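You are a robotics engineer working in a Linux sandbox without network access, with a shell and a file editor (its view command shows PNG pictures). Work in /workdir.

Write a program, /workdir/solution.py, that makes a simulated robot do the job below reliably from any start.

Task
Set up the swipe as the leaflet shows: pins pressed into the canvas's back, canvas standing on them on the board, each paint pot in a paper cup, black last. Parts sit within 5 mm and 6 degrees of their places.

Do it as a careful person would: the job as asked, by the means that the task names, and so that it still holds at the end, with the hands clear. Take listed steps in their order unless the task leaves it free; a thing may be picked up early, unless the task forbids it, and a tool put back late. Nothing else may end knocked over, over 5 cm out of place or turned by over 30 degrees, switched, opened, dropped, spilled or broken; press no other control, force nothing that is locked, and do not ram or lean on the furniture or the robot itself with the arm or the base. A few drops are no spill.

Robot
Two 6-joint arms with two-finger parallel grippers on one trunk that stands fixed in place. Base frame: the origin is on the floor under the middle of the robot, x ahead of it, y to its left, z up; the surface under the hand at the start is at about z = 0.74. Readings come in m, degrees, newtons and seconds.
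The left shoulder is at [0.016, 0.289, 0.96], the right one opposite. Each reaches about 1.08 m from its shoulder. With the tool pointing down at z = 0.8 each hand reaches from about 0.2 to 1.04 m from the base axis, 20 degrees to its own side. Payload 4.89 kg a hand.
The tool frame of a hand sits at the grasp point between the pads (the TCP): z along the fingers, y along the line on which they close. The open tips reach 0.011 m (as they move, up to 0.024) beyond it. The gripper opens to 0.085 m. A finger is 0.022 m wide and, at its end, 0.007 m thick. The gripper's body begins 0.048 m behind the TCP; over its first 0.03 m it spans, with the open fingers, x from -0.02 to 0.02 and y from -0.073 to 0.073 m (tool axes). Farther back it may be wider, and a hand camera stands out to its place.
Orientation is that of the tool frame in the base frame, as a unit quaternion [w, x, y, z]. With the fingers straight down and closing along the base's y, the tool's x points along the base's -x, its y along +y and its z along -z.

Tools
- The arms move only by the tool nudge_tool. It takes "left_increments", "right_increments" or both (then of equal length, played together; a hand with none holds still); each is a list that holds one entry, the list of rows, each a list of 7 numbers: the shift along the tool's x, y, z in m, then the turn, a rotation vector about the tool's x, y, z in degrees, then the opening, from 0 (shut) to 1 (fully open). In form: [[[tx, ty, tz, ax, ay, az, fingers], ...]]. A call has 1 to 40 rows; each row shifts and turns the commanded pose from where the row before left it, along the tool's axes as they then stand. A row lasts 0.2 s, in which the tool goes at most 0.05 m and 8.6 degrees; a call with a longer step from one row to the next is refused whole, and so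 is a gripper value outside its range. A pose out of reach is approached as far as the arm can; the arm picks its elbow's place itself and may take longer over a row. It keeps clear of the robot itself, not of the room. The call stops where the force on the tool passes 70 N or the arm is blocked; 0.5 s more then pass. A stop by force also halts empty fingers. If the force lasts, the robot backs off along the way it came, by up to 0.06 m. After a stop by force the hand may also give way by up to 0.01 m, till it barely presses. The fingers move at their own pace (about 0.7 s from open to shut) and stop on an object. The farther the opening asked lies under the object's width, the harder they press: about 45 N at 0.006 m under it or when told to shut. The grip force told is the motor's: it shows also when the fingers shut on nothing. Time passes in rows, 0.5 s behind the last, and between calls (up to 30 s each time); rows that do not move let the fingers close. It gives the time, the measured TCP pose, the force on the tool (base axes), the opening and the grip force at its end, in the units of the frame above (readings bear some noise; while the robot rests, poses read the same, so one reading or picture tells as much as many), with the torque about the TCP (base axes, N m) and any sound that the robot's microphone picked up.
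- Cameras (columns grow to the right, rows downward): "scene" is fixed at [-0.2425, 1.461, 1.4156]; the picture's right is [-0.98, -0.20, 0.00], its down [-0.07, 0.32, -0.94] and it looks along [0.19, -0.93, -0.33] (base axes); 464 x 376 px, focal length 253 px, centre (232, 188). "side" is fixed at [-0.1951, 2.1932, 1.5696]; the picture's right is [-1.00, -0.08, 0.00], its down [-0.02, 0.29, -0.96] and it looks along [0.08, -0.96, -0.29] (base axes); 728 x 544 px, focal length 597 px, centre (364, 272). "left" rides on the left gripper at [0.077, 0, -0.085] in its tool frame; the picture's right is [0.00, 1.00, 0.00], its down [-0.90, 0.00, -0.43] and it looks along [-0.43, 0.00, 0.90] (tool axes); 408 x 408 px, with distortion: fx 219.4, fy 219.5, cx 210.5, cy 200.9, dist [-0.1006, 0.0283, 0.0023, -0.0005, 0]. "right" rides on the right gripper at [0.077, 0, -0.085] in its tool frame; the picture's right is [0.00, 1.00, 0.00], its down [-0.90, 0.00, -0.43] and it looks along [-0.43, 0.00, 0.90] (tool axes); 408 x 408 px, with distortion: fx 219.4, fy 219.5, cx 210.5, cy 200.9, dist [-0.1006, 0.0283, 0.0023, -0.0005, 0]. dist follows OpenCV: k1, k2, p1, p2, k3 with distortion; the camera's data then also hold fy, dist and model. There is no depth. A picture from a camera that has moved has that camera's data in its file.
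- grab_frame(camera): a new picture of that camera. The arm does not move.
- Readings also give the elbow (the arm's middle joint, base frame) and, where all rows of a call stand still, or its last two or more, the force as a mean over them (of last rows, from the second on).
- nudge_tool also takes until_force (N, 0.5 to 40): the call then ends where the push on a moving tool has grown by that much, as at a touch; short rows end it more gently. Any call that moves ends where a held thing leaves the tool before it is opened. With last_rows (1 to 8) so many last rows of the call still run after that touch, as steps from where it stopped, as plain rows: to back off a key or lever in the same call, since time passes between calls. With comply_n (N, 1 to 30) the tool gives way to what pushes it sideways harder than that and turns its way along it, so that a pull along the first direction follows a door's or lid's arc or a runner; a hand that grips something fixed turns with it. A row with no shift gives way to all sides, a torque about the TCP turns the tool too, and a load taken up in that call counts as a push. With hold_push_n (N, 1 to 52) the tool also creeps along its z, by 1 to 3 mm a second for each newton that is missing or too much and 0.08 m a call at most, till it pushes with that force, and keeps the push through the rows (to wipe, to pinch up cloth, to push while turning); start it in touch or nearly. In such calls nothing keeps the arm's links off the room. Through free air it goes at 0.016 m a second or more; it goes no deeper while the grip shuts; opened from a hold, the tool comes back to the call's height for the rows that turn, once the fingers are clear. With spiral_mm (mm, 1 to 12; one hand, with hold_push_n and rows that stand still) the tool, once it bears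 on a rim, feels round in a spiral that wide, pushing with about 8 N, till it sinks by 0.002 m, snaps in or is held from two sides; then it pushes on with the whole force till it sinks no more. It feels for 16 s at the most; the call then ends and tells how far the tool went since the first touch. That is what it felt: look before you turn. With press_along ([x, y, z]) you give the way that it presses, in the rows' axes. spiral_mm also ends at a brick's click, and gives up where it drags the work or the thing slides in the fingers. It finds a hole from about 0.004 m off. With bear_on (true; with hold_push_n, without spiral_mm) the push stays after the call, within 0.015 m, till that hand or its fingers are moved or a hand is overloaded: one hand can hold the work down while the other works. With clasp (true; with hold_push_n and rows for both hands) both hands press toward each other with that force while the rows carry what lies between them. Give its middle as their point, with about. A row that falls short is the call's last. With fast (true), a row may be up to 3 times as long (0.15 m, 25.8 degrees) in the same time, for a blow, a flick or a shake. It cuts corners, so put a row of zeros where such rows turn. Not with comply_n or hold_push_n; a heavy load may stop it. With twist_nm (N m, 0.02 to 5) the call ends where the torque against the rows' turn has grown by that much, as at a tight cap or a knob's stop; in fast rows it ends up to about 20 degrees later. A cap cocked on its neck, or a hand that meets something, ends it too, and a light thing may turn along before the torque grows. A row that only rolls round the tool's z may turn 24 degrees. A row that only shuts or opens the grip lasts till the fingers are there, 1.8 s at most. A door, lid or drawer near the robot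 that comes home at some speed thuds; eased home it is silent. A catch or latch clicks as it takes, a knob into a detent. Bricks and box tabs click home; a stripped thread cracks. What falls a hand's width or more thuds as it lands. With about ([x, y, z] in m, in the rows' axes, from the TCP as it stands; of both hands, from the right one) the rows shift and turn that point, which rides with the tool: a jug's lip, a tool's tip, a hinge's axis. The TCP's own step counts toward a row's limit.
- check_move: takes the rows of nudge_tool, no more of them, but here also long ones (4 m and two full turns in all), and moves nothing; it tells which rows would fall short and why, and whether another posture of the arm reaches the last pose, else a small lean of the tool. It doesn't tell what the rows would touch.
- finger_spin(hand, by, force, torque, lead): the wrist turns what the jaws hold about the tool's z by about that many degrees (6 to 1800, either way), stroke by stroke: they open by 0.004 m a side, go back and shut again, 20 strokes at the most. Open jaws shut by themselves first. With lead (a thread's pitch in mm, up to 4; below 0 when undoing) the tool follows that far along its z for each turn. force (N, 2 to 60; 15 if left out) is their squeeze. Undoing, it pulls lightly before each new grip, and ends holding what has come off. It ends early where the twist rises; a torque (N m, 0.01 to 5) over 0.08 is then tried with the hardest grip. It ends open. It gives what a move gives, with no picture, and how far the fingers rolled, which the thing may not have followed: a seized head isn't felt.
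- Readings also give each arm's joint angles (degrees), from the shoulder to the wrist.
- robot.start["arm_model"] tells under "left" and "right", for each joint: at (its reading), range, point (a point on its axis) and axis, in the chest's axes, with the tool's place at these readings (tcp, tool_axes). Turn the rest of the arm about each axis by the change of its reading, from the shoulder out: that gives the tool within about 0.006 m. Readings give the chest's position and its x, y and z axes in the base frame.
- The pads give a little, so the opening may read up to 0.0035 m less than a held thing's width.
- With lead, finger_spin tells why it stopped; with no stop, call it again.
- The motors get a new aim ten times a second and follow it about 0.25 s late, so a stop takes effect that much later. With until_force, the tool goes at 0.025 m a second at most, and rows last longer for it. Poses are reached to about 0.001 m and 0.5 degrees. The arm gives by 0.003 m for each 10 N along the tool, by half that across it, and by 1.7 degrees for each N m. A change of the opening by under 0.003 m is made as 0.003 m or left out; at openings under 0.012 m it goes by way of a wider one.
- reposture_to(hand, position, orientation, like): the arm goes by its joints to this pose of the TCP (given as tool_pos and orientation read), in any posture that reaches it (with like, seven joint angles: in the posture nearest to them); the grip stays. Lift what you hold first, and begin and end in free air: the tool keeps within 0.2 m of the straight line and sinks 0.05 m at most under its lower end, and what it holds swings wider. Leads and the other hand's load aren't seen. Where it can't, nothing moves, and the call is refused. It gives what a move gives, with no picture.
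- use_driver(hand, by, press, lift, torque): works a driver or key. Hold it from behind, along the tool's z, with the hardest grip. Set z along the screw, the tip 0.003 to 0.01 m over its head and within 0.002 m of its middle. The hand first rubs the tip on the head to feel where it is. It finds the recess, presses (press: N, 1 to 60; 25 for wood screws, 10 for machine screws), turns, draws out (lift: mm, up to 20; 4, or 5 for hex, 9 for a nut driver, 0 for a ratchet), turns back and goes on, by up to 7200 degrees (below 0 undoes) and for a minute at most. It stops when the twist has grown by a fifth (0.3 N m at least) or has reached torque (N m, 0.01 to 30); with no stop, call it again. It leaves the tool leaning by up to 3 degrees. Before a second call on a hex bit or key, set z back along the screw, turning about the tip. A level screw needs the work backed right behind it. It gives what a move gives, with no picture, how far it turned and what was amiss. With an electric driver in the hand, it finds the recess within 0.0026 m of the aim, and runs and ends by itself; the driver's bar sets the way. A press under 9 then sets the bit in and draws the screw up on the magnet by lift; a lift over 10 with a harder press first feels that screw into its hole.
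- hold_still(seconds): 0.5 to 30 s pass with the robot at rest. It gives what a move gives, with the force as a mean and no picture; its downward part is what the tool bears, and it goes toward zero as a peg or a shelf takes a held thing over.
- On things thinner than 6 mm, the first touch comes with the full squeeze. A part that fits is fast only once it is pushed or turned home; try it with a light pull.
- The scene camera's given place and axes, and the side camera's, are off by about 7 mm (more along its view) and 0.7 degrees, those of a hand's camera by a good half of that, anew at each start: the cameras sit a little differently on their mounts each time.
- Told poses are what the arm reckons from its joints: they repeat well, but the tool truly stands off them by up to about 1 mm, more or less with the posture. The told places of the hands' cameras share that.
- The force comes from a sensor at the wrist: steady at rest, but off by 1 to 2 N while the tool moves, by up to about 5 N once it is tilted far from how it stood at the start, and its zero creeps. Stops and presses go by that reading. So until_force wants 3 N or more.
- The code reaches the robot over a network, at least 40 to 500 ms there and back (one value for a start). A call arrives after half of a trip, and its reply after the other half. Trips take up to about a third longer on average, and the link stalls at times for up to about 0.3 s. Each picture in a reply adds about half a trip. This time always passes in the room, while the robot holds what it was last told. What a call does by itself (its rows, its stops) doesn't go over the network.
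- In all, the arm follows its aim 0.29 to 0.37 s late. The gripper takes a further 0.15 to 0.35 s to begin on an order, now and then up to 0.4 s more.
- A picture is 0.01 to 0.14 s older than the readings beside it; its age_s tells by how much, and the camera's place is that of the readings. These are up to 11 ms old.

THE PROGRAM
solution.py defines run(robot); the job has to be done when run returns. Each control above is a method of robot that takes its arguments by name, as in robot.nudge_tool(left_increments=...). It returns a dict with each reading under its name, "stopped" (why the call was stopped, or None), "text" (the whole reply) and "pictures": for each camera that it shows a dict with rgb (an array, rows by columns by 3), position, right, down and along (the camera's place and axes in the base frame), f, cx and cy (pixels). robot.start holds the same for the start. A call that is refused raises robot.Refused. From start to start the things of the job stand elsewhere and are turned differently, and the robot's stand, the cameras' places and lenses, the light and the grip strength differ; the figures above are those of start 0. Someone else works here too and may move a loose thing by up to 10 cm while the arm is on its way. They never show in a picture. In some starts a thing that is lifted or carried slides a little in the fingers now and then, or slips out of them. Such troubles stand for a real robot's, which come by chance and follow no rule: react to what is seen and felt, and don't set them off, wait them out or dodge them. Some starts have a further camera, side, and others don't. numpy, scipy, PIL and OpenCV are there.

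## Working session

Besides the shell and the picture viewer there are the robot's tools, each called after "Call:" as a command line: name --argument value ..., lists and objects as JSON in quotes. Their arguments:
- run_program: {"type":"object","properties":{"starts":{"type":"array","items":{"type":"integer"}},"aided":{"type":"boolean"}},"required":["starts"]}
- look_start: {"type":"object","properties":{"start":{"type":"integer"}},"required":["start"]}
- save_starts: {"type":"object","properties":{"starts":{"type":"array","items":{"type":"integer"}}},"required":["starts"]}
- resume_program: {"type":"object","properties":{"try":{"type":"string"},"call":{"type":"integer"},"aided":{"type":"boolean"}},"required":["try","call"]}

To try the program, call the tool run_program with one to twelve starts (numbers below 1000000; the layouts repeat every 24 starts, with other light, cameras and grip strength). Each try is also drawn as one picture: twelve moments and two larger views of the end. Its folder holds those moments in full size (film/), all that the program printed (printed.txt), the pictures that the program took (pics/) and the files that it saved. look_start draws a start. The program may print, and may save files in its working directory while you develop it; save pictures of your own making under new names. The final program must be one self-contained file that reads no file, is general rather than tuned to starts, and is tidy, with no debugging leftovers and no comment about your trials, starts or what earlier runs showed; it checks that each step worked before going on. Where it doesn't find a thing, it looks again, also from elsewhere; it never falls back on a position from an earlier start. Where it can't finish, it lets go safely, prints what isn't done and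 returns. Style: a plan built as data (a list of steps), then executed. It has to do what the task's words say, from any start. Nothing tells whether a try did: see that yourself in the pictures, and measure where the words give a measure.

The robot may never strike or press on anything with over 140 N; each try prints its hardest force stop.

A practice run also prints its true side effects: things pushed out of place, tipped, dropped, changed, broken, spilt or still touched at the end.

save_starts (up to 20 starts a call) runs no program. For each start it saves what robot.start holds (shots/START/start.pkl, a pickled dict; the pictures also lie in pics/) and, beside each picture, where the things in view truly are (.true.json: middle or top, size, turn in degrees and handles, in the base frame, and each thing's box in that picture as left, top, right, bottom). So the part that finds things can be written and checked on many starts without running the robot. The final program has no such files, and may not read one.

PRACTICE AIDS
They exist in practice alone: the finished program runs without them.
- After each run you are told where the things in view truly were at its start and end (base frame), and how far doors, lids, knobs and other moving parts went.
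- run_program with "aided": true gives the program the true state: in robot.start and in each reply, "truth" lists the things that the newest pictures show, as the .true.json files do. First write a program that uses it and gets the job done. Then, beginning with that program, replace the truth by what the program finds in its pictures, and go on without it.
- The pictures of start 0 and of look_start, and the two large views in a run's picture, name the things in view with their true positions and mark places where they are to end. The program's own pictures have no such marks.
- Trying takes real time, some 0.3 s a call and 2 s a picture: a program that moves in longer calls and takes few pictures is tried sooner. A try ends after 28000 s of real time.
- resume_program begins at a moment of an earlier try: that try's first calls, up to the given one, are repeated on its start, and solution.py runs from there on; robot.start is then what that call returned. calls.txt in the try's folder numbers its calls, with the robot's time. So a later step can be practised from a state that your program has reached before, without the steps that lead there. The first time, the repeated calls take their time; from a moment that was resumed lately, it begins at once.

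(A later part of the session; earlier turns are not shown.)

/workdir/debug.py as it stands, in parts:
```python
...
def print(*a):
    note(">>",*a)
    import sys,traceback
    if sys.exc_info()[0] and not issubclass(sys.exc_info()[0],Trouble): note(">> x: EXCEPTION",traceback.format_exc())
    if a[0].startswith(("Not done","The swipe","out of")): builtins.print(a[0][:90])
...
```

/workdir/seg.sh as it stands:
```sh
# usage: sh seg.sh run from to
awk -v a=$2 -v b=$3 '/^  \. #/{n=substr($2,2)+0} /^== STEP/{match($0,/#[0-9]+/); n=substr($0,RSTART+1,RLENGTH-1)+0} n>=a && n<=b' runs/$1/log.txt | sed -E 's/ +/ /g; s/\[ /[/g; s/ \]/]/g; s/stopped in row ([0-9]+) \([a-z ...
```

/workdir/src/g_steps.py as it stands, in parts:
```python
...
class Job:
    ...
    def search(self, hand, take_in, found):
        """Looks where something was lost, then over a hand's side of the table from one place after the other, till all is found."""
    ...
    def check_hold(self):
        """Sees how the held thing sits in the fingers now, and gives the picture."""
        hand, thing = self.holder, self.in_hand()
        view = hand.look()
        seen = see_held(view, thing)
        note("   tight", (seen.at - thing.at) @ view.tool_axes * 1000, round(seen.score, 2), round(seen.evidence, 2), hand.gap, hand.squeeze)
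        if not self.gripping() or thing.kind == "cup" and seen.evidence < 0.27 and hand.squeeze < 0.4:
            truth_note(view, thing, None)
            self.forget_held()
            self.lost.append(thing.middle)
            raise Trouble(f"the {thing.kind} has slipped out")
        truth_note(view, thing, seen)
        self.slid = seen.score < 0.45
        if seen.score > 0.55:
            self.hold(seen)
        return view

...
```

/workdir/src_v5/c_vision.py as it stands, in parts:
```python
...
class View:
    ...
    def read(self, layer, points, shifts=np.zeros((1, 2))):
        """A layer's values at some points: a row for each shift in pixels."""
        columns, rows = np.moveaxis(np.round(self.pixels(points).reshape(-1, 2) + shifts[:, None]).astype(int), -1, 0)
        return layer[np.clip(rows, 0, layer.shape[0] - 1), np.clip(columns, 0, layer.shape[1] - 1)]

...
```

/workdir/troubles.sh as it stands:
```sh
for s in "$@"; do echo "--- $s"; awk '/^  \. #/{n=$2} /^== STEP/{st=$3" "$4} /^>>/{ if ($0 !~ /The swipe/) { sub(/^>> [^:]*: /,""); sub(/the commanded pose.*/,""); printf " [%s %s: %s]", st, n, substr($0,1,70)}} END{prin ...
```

```bash
cd /workdir && for s in 71 95; do grep -n "draw" -A36 runs/038_start$s/log.txt | sed -E 's/ +/ /g; s/\[ /[/g; s/ \]/]/g' | cut -c1-130 | head -38; done
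```

```text
42: draw -130.0 [0.7641 0.3456 0.7864] 59.99999999999999 14.300891210074148
43- . #30 99.3 r [0.7483 0.3199 0.8459] e[-0.5 0.9 0.1] F[0.6 -1.1 -0.6] g0.0 22.9 
44- . #31 101.2 r [0.7644 0.3459 0.802] e[0.3 0.3 0.6] F[1. -0.8 -0.3] g0.0 23.0 
45- . #32 103.4 r [0.7644 0.3458 0.7865] e[0.3 0.2 5.1] F[1.1 -0.6 0.7] g0.0 22.9 stopped in row 7 (right hand): the force on the 
46- . #33 106.1 r [0.7642 0.3456 0.7861] e[-0.2 -0.2 -0.4] F[-10.2 -11.4 39.8] g0.0 21.0 
47- . #34 110.4 l [0.852 0.3517 0.8055] e[-0.1 0.5 0.4] F[0.8 -0.1 -0.6] g0.0374 0.1 
48- . #35 112.8 l [0.8513 0.3528 0.8048] e[-0.8 1.6 -0.3] F[0.2 3.7 -0.1] g0.0194 24.3 
49- . #36 120.4 l [0.8511 0.3529 0.8057] e[-1. 1.7 -5.4] F[1.9 4.7 -11.2] g0.0194 24.6 
50- . #37 127.1 l [0.8514 0.353 0.8065] e[-0.7 1.8 -6.8] F[2.4 4.6 -13.] g0.0194 24.6 
51- . #38 133.5 l [0.8512 0.3531 0.8077] e[-0.9 1.9 -7.1] F[2.2 4.6 -15.2] g0.0194 24.3 
52- . #39 139.8 l [0.8513 0.3529 0.8084] e[-0.8 1.7 -7.2] F[2.1 4.7 -14.2] g0.0194 24.4 
53- . #40 146.3 l [0.8512 0.3531 0.8094] e[-0.9 1.9 -7.3] F[2.3 4.4 -16.] g0.0194 24.3 
54- . #41 152.5 l [0.8513 0.3528 0.8104] e[-0.8 1.6 -6.8] F[2. 4. -13.7] g0.0194 24.5 
55- . #42 158.9 l [0.8509 0.3528 0.8113] e[-1.2 1.6 -7.2] F[2.1 4.1 -14.4] g0.0194 24.5 
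56- . #43 165.4 l [0.851 0.3525 0.8123] e[-1.1 1.3 -7.3] F[1.6 3.9 -13.4] g0.0194 24.7 
57- . #44 171.9 l [0.8513 0.3524 0.8132] e[-0.8 1.2 -7.8] F[1.3 3. -15.5] g0.0194 24.6 
58- . #45 178.1 l [0.8517 0.3518 0.8213] e[-0.4 0.6 -0.3] F[0.3 0.2 -0.6] g0.0194 25.1 
59- . #46 180.9 r [0.7651 0.3472 0.8186] e[0.9 1.6 -27.5] F[1. -0.7 -1.1] g0.0 22.7 
60- . #47 182.8 r [0.7495 0.3201 0.8576] e[-0.2 -0.4 -0.4] F[0.8 -0.8 -0.3] g0.0 23.4 
61- . #48 190.4 r [0.5012 -0.5514 1.0485] e[1.2 -1.4 -1.5] F[-0.1 0.4 0.] g0.0 22.9 
62- . #49 195.8 l [0.9314 0.1982 0.8303] e[-0.1 1.4 -0.8] F[0.3 0.8 -0.7] g0.0194 24.5 
63- look v014 left
64- tight [0.3814 -0.7428 0.6082] 0.9 0.9 0.0194 24.5
65- TRUTH pin prior-true [-1.4 1.3 0.7] tilt 0 4 seen-true [0.1 0.1 0.5] 4
66- hole [0.9349 0.1899 0.762] [0.9335 0.1892 0.793]
67- . #51 198.1 l [0.9347 0.195 0.8229] e[-0.1 1.3 -0.6] F[-0.3 1.1 -0.5] g0.0194 24.9 
68- . #52 204.7 l [0.9344 0.1969 0.793] e[-0.4 3.2 -30.5] F[-1.5 0.8 1.1] g0.0191 23.6 stopped in row 3 (left hand): it sank and b
69- pressed True [-0.3451 1.8032 -26.7389] 204.7 stopped in row 3 (left hand): it sank and bears again, or is held from two sides;
70- . #53 206.4 l [0.9344 0.1968 0.7922] e[0. -0.1 -0.8] F[0.2 0.6 -0.6] g0.0302 0.1 
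71- . #54 208.7 l [0.9337 0.197 0.8326] e[-0.7 0.1 -0.4] F[0.3 1. -1.] g0.0302 0.0 
72- . #55 212.4 l [0.7985 0.1982 0.9692] e[-0.5 -1. -0.9] F[1. 0.4 0.] g0.0853 0.0 
73- look v015 left
74- holes [0.7951 0.2204 2.7265] ['empty', 'empty', 'pin', 'empty'] [(array([0.9091, 0.4016]), 0.8), (array([0.9475, 0.3308]), 0.8
75-== STEP pin 2 pressed into the canvas #56 real 557 cpu 10
76- . #57 217.8 l [0.6951 0.3832 0.8844] e[0. -0.9 0.5] F[0.8 0.5 0.] g0.0853 0.1 
77- look v016 left
78- plan pin [0.683 0.3875 0.7502] [-0.9631 -0.2548 0.0872] 0.83
39: draw -130.0 [0.7635 0.3443 0.7864] 59.99999999999999 14.483034560548363
40- . #27 81.9 r [0.7484 0.3181 0.8454] e[0.3 0.4 -0.4] F[-1.4 -0.6 -0.8] g0.0 21.5 
41- . #28 83.5 r [0.7643 0.345 0.8014] e[0.8 0.7 0.] F[-1. -1.2 -0.8] g0.0 21.4 
42- . #29 84.8 r [0.7633 0.3442 0.8012] e[0.6 0.5 -0.2] F[-0.8 -0.4 -1.] g0.0 22.3 
43- . #30 86.6 r [0.763 0.3441 0.7868] e[0.3 0.4 5.4] F[-0.6 -0.4 0.3] g0.0 20.0 stopped in row 6 (right hand): the force on the t
44- . #31 88.9 r [0.7633 0.3444 0.7864] e[0.3 0.3 -0.4] F[-8.3 -9.3 40.4] g0.0 20.7 
45- . #32 92.6 l [0.8512 0.3521 0.8058] e[-0. -0.1 -0.] F[-2.3 0.5 -1.9] g0.0376 0.0 
46- . #33 94.6 l [0.8511 0.3521 0.805] e[-0.1 -0.1 -0.8] F[-2.8 2.4 -1.8] g0.0196 29.9 
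47- . #34 101.8 l [0.8509 0.3522 0.806] e[-0.3 -0. -5.9] F[-1.5 3.8 -14.9] g0.0196 29.8 
48- . #35 107.9 l [0.8509 0.352 0.8071] e[-0.3 -0.2 -6.4] F[-1.4 3.5 -16.8] g0.0196 30.1 
49- . #36 113.9 l [0.8509 0.3519 0.8081] e[-0.3 -0.3 -6.2] F[-1.6 3.5 -16.5] g0.0196 29.6 
50- . #37 119.8 l [0.8508 0.352 0.8088] e[-0.4 -0.2 -6.5] F[-1.5 3.3 -16.3] g0.0196 29.4 
51- . #38 126.0 l [0.8507 0.3518 0.8101] e[-0.5 -0.4 -6.3] F[-1.2 3.7 -17.7] g0.0196 29.9 
52- . #39 132.0 l [0.8507 0.3521 0.8108] e[-0.5 -0.1 -6.1] F[-1.5 3.5 -15.8] g0.0196 29.8 
53- . #40 138.1 l [0.8506 0.3523 0.8117] e[-0.6 0.1 -6.4] F[-1.4 3.5 -15.9] g0.0196 29.5 
54- . #41 144.3 l [0.8505 0.3525 0.8126] e[-0.7 0.3 -6.7] F[-1.4 3.4 -18.5] g0.0196 29.8 
55- . #42 150.2 l [0.8507 0.352 0.8139] e[-0.5 -0.2 -5.7] F[-2.2 3.2 -19.2] g0.0196 29.1 
56- . #43 156.2 l [0.8508 0.3521 0.815] e[-0.4 -0.1 -4.6] F[-2.7 3. -16.2] g0.0196 29.5 
57- . #44 162.4 l [0.8509 0.352 0.8198] e[-0.3 -0.2 -0.9] F[-2.1 0.9 -2.] g0.0196 30.1 
58- . #45 169.5 l [0.8514 0.3522 0.8257] e[0.2 -0. -1.] F[-2.1 1. -2.2] g0.0196 29.8 
59- . #46 172.1 r [0.7636 0.3454 0.8173] e[0.3 1. -29.1] F[-1.4 -0.6 -1.] g0.0 22.2 
60- . #47 173.7 r [0.7486 0.3194 0.8579] e[0.4 0.7 1.2] F[-0.4 -0.9 -0.9] g0.0 21.5 
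61- . #48 181.0 r [0.4973 -0.5477 1.0563] e[-2.7 2.3 6.3] F[-0.3 -0.1 0.2] g0.0 21.9 
62- . #49 186.1 l [0.9339 0.196 0.8297] e[0.5 0.3 -1.6] F[-1.8 0.5 -2.6] g0.0196 29.5 
63- look v013 left
64- tight [-0.0761 -0.3673 -0.0474] 0.87 0.88 0.0196 29.5
65- TRUTH pin prior-true [0.2 0.5 0.6] tilt 0 1 seen-true [-0. -0.1 0.7] 1
66- hole [0.9343 0.1893 0.762] [0.935 0.1885 0.793]
67- . #51 187.7 l [0.9338 0.1969 0.8222] e[0.8 0.4 -1.6] F[-2.1 0.4 -2.4] g0.0196 29.5 
68- . #52 191.7 l [0.9343 0.1974 0.8046] e[1.3 0.9 -19.2] F[-2.8 -0.1 -1.2] g0.0196 29.5 stopped in row 3 (left hand): it sank and
69- pressed True [0.8212 0.5733 -14.6389] 191.7 stopped in row 3 (left hand): it sank and bears again, or is held from two sides; 
70- . #53 193.0 l [0.9348 0.1976 0.8046] e[0.5 0.2 0.] F[-2.2 0.1 -2.4] g0.0304 0.1 
71- . #54 195.0 l [0.9348 0.1977 0.8444] e[0.5 0.3 -0.2] F[-2. 0.3 -3.] g0.0304 0.1 
72- . #55 198.2 l [0.8006 0.198 0.9712] e[0.3 0.1 1.1] F[0.3 0.1 0.3] g0.0852 0.1 
73- look v014 left
74- holes [0.7947 0.2191 2.9856] ['empty', 'empty', 'pin', 'empty'] [(array([0.9077, 0.4]), 0.82), (array([0.9468, 0.3303]), 0.89)
75-== STEP pin 2 pressed into the canvas #56 real 550 cpu 8
```

```bash
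cd /workdir && sh seg.sh 038_start49 74 92 150; echo; sh seg.sh 038_start63 242 262 150; echo; sh seg.sh 038_start71 208 218 150
```

```text
 . #74 211.0 l [0.7823 0.2534 0.8251] e[0.2 -0.3 1.2] F[0.8 1. 0.1] g0.0196 31.1 
 look v025 left
 tight [0.424 0.4035 0.6229] 0.46 0.56 0.0196 31.1
 TRUTH pin prior-true [5. -0.4 -9.2] tilt 0 21 seen-true [5.7 0.2 -8.9] 1
 hole [0.7739 0.2394 0.762] [0.7743 0.2401 0.793]
 . #76 212.8 l [0.7819 0.2522 0.8148] e[0.7 -1. 1.] F[1.1 1.3 0.8] g0.0196 31.7 
 . #77 214.2 l [0.7807 0.253 0.8145] e[-0. -0.8 0.6] F[1.1 0.9 0.6] g0.0196 31.2 
 . #78 215.6 l [0.7823 0.2532 0.8154] e[0.8 -0.4 1.] F[0.9 0.8 0.4] g0.0196 31.3 
 . #79 233.8 l [0.7778 0.2545 0.8035] e[-3.7 0.9 -10.9] F[-0.1 0.8 8.7] g0.0196 31.1 the left tool went since the first touch: [-0.0048, 0.0014, -0.00
 pressed False [-3.6201 1.6785 -8.4844] 233.8 None
 . #80 235.9 l [0.7776 0.2541 0.8209] e[-0.2 -0.4 -3.1] F[0.9 0.9 0.] g0.0196 31.5 
>> pin 3 pressed into the canvas: the pin doesn't go in
 look v026 left
 tight [0.0704 -0.0326 0.0913] 0.08 0.05 0.0196 31.5
 TRUTH pin prior-true [11.3 -0.3 -9.6] tilt 0 38 seen-true [11.5 -0.4 -9.6] 1
 . #82 245.0 l [0.6961 0.2602 0.8427] e[-0.3 0.3 -3.7] F[-0.7 -1.3 -1.3] g0.0196 31.2 
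 . #83 249.4 l [0.6696 0.2616 0.7867] e[-0.4 -0.1 -3.6] F[-1.5 -1.6 -1.6] g0.0196 31.5 
 look v027 left
 tight [-0.306 0.0085 -0.5923] 0.19 0.15 0.0196 31.5
 TRUTH pin prior-true [12.2 1.1 -11.3] tilt 95 57 seen-true [10.8 1.1 -10.8] 91
 . #85 251.0 l [0.6697 0.2617 0.7849] e[-0.3 -0. 24.] F[-0.9 -1.9 -1.6] g0.0196 31.4 @3 the force on the too
 . #86 252.4 l [0.6696 0.2617 0.7849] e[-0.1 0. 0.] F[-1. -1.7 -2.] g0.0307 0.0 
 . #87 254.4 l [0.6695 0.2616 0.8245] e[-0.2 -0.1 -0.4] F[-1.5 -1.8 -2.3] g0.0307 0.1 
 . #88 256.2 l [0.6697 0.2617 0.8646] e[0. 0. -0.3] F[-1.3 -1.9 -2.4] g0.0307 0.0 
 . #89 265.0 l [0.9107 0.2604 0.9665] e[-0.1 0.4 -0.9] F[0. 0.1 -0.2] g0.0851 0.0 
 . #90 266.7 l [0.9174 0.2599 0.9694] e[0. -0.1 -0.7] F[-0.4 0.4 0.3] g0.0851 0.0 
 look v028 left
 holes [0.9008 0.2741 1.5781] ['empty', 'empty', 'pin', 'pin'] [(array([0.6707, 0.2593]), 0.79), (array([0.9103, 0.4601]), 0.83)]
== STEP pin 3 pressed into the canvas #91 real 701 cpu 13
 . #92 272.1 l [0.7106 0.2512 0.8842] e[0. -0. 0.3] F[0.7 0.3 0.2] g0.0851 0.0 
 look v029 left
 plan pin [0.6716 0.2606 0.7502] [0.8464 -0.5254 0.0872] 0.87
 ('left', 0.038, 3.4, 50) None

 . #242 685.9 r [0.9103 -0.1594 0.9526] e[-0.3 -1.1 0.8] F[-0.8 0.4 -1.4] g0.0852 0.1 
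 look v067 right
 rack {4: 'empty', 3: 'cup', 1: 'cup', 2: 'cup', 0: 'cup'}
== STEP cup 5 in the rack #243 real 2041 cpu 30
 . #244 690.9 r [0.8424 -0.4337 0.9275] e[0.6 -0.6 0.1] F[-0.1 1. -0.6] g0.0852 0.0 
 look v068 right
 plan cup [0.8264 -0.4335 0.795] [-0. -0. -1.] 0.79
 ('right', 0.07, 1.5, 10) None
 . #246 695.0 r [0.8271 -0.4334 0.8377] e[0.2 -0. 0.4] F[-0.2 0.5 -0.6] g0.07 0.2 
 look v069 right
 hover cup [0.9194 -0.5225 0.] 7.016709298534876e-15 0.36 -0.1
>> cup 5 in the rack: the cup is no longer where it was
 . #248 697.4 r [0.827 -0.4333 0.8778] e[0.1 0.1 0.5] F[-0.5 0.8 -1.5] g0.07 0.0 
 . #249 701.0 r [0.9106 -0.2268 0.9523] e[-0.1 -0.5 0.5] F[-0.5 0.7 -1.2] g0.0852 0.0 
 look v070 right
 rack {4: 'empty', 3: 'cup', 2: 'cup', 1: 'cup'}
== STEP cup 5 in the rack #250 real 2079 cpu 32
 . #251 705.5 r [0.8817 -0.4335 0.9205] e[0.7 -0. 0.5] F[-0.7 1. -0.8] g0.0852 0.2 
 look v071 right
 . #253 711.4 r [0.8218 -0.4054 0.9265] e[0.4 -0.5 0.7] F[-0.5 0.6 -1.1] g0.0852 0.1 
 look v072 right
>> cup 5 in the rack: the cup is no longer where it was
 . #255 717.6 r [0.9109 -0.2265 0.9525] e[0.2 -0.2 0.7] F[-0.2 0.6 -1.3] g0.0852 0.1 
 look v073 right
 rack {4: 'empty', 3: 'cup', 2: 'cup', 1: 'cup'}
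== STEP cup 5 in the rack #256 real 2116 cpu 33
 . #257 721.4 r [0.9111 -0.3826 0.9278] e[0.6 -0.7 0.4] F[-0.6 0.8 -1.1] g0.0852 0.0 
 look v074 right
 plan cup [0.8935 -0.382 0.795] [-0. -0. -1.] 0.63
 None None
 . #259 724.8 r [0.9222 -0.3245 0.9487] e[0.2 -0.1 0.9] F[-0.6 0.2 -1.4] g0.0852 0.0 
 look v075 right
 room pot teal [0.9114 -0.3238 0.816] [0.7518 -0.4205 0.816]
 . #261 731.0 r [0.9119 -0.3245 0.8599] e[0.5 -0.7 0.9] F[-0.1 0.7 -0.5] g0.074 0.1 
 look v076 right
 hover pot [1.4884 -0.2698 0.] 7.016709298534876e-15 0.51 0.66

 . #208 647.1 r [0.8476 0.0197 0.952] e[0.2 -0.9 1.] F[0.6 -0.1 -0.4] g0.0853 0.1 
 look v051 right
 rack {4: 'empty', 2: 'empty', 3: 'empty', 0: 'cup', 1: 'cup'}
== STEP cup 3 in the rack #209 real 2036 cpu 26
 . #210 652.5 r [0.7478 -0.2793 0.9283] e[0.2 -0.2 0.9] F[0.2 0.1 -0.2] g0.0853 0.1 
 look v052 right
 plan cup [0.7302 -0.2796 0.795] [-0. -0. -1.] 0.69
 ('right', 0.07, 1.5, 10) None
 . #212 657.0 r [0.7312 -0.2801 0.8382] e[0.5 -0.6 0.9] F[0.4 -0.1 -0.4] g0.0706 0.1 
 look v053 right
 hover cup [-1.8559 -0.0027 0.] 7.016709298534876e-15 0.44 0.11
>> cup 3 in the rack: the cup is no longer where it was
 . #214 659.8 r [0.7311 -0.2801 0.8778] e[0.4 -0.6 0.5] F[0.2 0. -0.5] g0.0706 0.1 
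 . #215 664.0 r [0.8592 -0.0405 0.9522] e[-0.6 -0.2 0.4] F[0.4 0.4 -0.5] g0.0853 0.0 
 look v054 right
 rack {2: 'empty', 4: 'empty', 3: 'empty', 0: 'cup', 1: 'cup'}
== STEP cup 3 in the rack #216 real 2075 cpu 28
 . #217 669.6 r [0.6651 -0.2716 0.9283] e[-0.7 -0.2 0.9] F[0.3 -0.1 -0.3] g0.0853 0.0 
 look v055 right
 plan cup [0.6492 -0.2712 0.795] [-0. -0. -1.] 0.78
 ('right', 0.07, 1.5, 10) None
```

```bash
cd /workdir && sh troubles.sh $(ls runs | grep -E '^0(2[0-7]|38)') | grep -v '^$' | cut -c1-330 | paste -sd' ' | sed 's/--- /\n/g' | awk 'NF>1' | sed 's/the pin is no longer where it was/PIN-MOVED/g; s/the cup is no longer where it was/CUP-MOVED/g; s/the pot is no longer where it was/POT-MOVED/g; s/ has slipped out/-SLIP/g'; python - <<'E'
import re,glob,numpy as np
rows=[]
for f in glob.glob('/workdir/runs/0[23]*/log.txt'):
    n=int(f.split('/')[-2][:3])
    if n<24 or 27<n<38: continue
    L=open(f).read().split('\n')
    for a,b in zip(L,L[1:]):
        if a.startswith('   tight') and 'TRUTH pin' in b and 'seen-true' in b:
            sc=a.split(']')[1].split()
            e=np.array(re.search(r'seen-true \[([^\]]*)\]',b).group(1).split(),float)
            rows.append((float(sc[0]),float(sc[1]),np.linalg.norm(e),f.split('/')[-2]))
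rows.sort()
print(len(rows)); 
for r in rows[:24]: print(r)
print([r for r in rows[24:] if r[2]>2])
E
```

```text
020_start1  [rescues #20 #198: rescues] 
020_start17  [cup 1 #26: CUP-MOVED] 
020_start18  [cup 1 #33: the cup-SLIP] 
020_start20  [pin 1 #30: the fingers met something on their way to the pin] 
020_start21  [cup 2 #48: the cup-SLIP] 
020_start22  [cup 1 #32: the cup-SLIP] 
021_start16  [cup 1 #151: the cup-SLIP] [cup 2 #183: the cup-SLIP] [cup 2 #195: the cup-SLIP] [cup 2 #224: it can't be seen what the well holds] [cup 2 #230: it can't be seen what the well holds] [cup 2 #236: it can't be seen what the well holds] [cup 2 #242: it can't be seen what the well holds] [cup 2 #248 
021_start17  [cup 2 #66: it can't be seen what the well holds] [cup 2 #72: it can't be seen what the well holds] [cup 2 #78: it can't be seen what the well holds] [cup 2 #84: it can't be seen what the well holds] [cup 2 #90: it can't be seen what the well holds] [cup 2 #96: it can't be seen what the well holds] [cup 2 #102: it can't be seen 
021_start18  [cup 1 #33: the cup-SLIP] [cup 3 #76: the cup-SLIP] [cup 3 #88: CUP-MOVED] [cup 3 #114: it can't be seen what the well holds] [cup 3 #120: it can't be seen what the well holds] [cup 3 #126: it can't be seen what the well holds] [cup 3 #132: it can't be seen what the well holds] [cup 
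021_start2  [pin 2 #46: the pin-SLIP] [pin 2 #59: the pin-SLIP] 
021_start20  [pin 1 #30: the fingers met something on their way to the pin] [pin 4 #106: there is no way to take the pin] [pin 4 #110: there is no way to take the pin] [pin 4 #114: there is no way to take the pin] [pin 4 #118: there is no way to take the pin] [pin 4 #122: there is no way to take the pin] [pin 4 #126: there is no way to take 
021_start21  [cup 2 #50: the cup-SLIP] [cup 2 #83: it can't be seen what the well holds] [cup 2 #89: it can't be seen what the well holds] [cup 2 #95: it can't be seen what the well holds] [cup 2 #101: it can't be seen what the well holds] [cup 2 #107: it can't be seen what the well holds] [cup 2 #113: it can't be seen what the w 
021_start22  [cup 3 #62: the cup-SLIP] [cup 4 #95: the cup-SLIP] [cup 5 #124: the cup-SLIP] [green pot #149: the pot-SLIP] [magenta pot #180: the pot-SLIP] [magenta pot #196: there is no room to put the pot down] [magenta pot #211: POT-MOVED] [magenta pot #220: t 
025_start16  [pin 1 #29: the pin-SLIP] [black pot #301: the pot-SLIP] 
025_start17  [pin 1 #29: the fingers met something on their way to the pin] [pin 1 #39: the fingers met something on their way to the pin] 
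025_start18  [violet pot #300: POT-MOVED] [violet pot #306: POT-MOVED] 
025_start20  [pin 4 #99: there is no way to take the pin] [pin 4 #103: there is no way to take the pin] [pin 4 #107: there is no way to take the pin] [pin 4 #111: there is no way to take the pin] [pin 4 #115: there is no way to take the pin] [pin 4 #119: there is no way to take the pin] [pin 4 #123: there is no way to take the pin] [pin 4 # 
025_start21  [cup 2 #166: CUP-MOVED] 
025_start28  [pin 4 #93: the pin has slid in the fingers] [violet pot #286: POT-MOVED] [violet pot #292: POT-MOVED] 
025_start30  [cup 2 #207: the cup-SLIP] 
026_start32  [magenta pot #285: POT-MOVED] [magenta pot #291: POT-MOVED] 
026_start37  [cup 1 #160: CUP-MOVED] 
026_start39  [pin 1 #37: the pin doesn't go in] [pin 1 #58: the pin doesn't go in] [cup 5 #283: the cup-SLIP] 
026_start43  [pin 2 #72: the pin has slid in the fingers] [pin 3 #100: there is no way to take the pin] [pin 3 #123: the pin has slid in the fingers] [pin 4 #153: there is no way to take the pin] [pin 4 #157: there is no way to take the pin] [pin 4 #161: there is no way to take the pin] [pin 4 #165: there is no way to take the pin] [pin 4 # 
026_start44  [cup 1 #165: CUP-MOVED] [cup 3 #215: the cup-SLIP] [cup 3 #228: the cup-SLIP] 
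026_start46  [pin 2 #51: PIN-MOVED] [pin 4 #115: PIN-MOVED] [pin 4 #143: the pin doesn't go in] 
026_start47  [pin 4 #110: there is no way to take the pin] [pin 4 #114: there is no way to take the pin] [pin 4 #120: PIN-MOVED] [pin 4 #124: there is no way to take the pin] [pin 4 #128: there is no way to take the pin] [pin 4 #132: there is no way to take the pin] [pin 4 #136: there is no way to take the pin] [pin  
027_start43  [pin 1 #32: the pin-SLIP] 
027_start46  [pin 4 #116: there is no room to put the pin down] 
027_start47  [pin 1 #39: the pin has slid in the fingers] [pin 1 #67: the fingers met something on their way to the pin] [pin 1 #77: the fingers met something on their way to the pin] [pin 1 #87: the fingers met something on their way to the pin] [pin 3 #151: PIN-MOVED] [pin 3 #162: the pin has slid in the fingers] [ 
038_start49  [pin 3 #80: the pin doesn't go in] 
038_start50  [pin 2 #46: the pin-SLIP] [pin 2 #59: PIN-MOVED] 
038_start51  [pin 1 #32: the pin-SLIP] [pin 4 #116: there is no way to take the pin] [pin 4 #120: there is no way to take the pin] [pin 4 #124: there is no way to take the pin] [pin 4 #128: there is no way to take the pin] [pin 4 #132: there is no way to take the pin] [pin 4 #136: there is no way to take the pin] [pin 4 #140: the 
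038_start63  [cup 5 #246: CUP-MOVED] [cup 5 #253: CUP-MOVED] 
038_start71  [cup 3 #212: CUP-MOVED] 
275
(0.0, 0.51, np.float64(1.57797338380595), '038_start95')
(0.0, 0.56, np.float64(0.24494897427831783), '027_start47')
(0.0, 0.67, np.float64(1.3379088160259653), '026_start47')
(0.0, 0.69, np.float64(1.2529964086141667), '038_start49')
(0.0, 0.75, np.float64(1.2206555615733703), '038_start50')
(0.0, 0.81, np.float64(0.7874007874011811), '025_start17')
(0.0, 0.84, np.float64(0.6782329983125268), '026_start36')
(0.0, 0.84, np.float64(0.7810249675906654), '025_start31')
(0.0, 0.87, np.float64(0.9055385138137417), '025_start28')
(0.0, 0.87, np.float64(1.063014581273465), '038_start52')
(0.08, 0.05, np.float64(14.985659811966906), '038_start49')
(0.13, -0.02, np.float64(2.930870177950569), '027_start46')
(0.16, 0.18, np.float64(9.304837451562493), '026_start39')
(0.19, 0.15, np.float64(15.313066316058324), '038_start49')
(0.24, 0.19, np.float64(9.073036977771006), '026_start39')
(0.25, 0.19, np.float64(6.603786792439623), '026_start39')
(0.25, 0.67, np.float64(2.0639767440550294), '026_start32')
(0.27, 0.28, np.float64(8.985543945694106), '027_start39')
(0.29, 0.62, np.float64(1.8), '025_start20')
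(0.3, 0.23, np.float64(8.91403387922662), '038_start63')
(0.3, 0.44, np.float64(3.3911649915626345), '026_start32')
(0.31, 0.12, np.float64(10.717275773255068), '038_start68')
(0.31, 0.74, np.float64(11.095043938624128), '027_start47')
(0.32, 0.33, np.float64(1.2124355652982142), '027_start47')
[(0.36, 0.72, np.float64(12.093386622447824), '027_start47'), (0.43, 0.28, np.float64(6.119640512317697), '026_start39'), (0.44, 0.6, np.float64(7.054785609782908), '027_start47'), (0.45, 0.61, np.float64(7.103520254071217), '027_start47'), (0.46, 0.56, np.float64(10.570714261581381), '038_start49'), (0.46, 0.65, np.float64(11.645600027478189), '027_start47'), (0.47, 0.59, np.float64(2.5238858928247927), '026_start44'), (0.48, 0.42, np.float64(2.8653097563788803), '026_start39'), (0.49, 0.61, np.float64(6.842514157822402), '027_start47'), (0.5, 0.76, np.float64(3.257299494980466), '026_start39'), (0.53, 0.35, np.float64(5.8223706512038556), '026_start39'), (0.54, 0.55, np.float64(3.5496478698597698), '025_start17'), (0.55, 0.51, np.float64(5.957348403442592), '026_start46'), (0.61, 0.76, np.float64(2.0273134932713295), '027_start47'), (0.62, 0.73, np.float64(5.1146847410177685), '026_start38'), (0.7, 0.89, np.float64(2.004993765576342), '026_start46'), (0.77, 0.86, np.float64(4.544227107000705), '025_start28'), (0.79, 0.82, np.float64(3.9293765408777), '026_start43'), (0.81, 0.79, np.float64(4.47548880012005), '025_start28'), (0.84, 0.8, np.float64(4.505552130427524), '025_start28'), (0.85, 0.82, np.float64(2.515949125081825), '038_start63'), (0.86, 0.92, np.float64(3.809199390948182), '026_start43'), (0.88, 0.72, np.float64(2.2693611435820435), '026_start43'), (0.89, 0.85, np.float64(3.853569773599539), '026_start43'), (0.93, 0.91, np.float64(2.6076809620810595), '027_start46'),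 (0.95, 0.75, np.float64(2.3579652245103193), '027_start43')]
```

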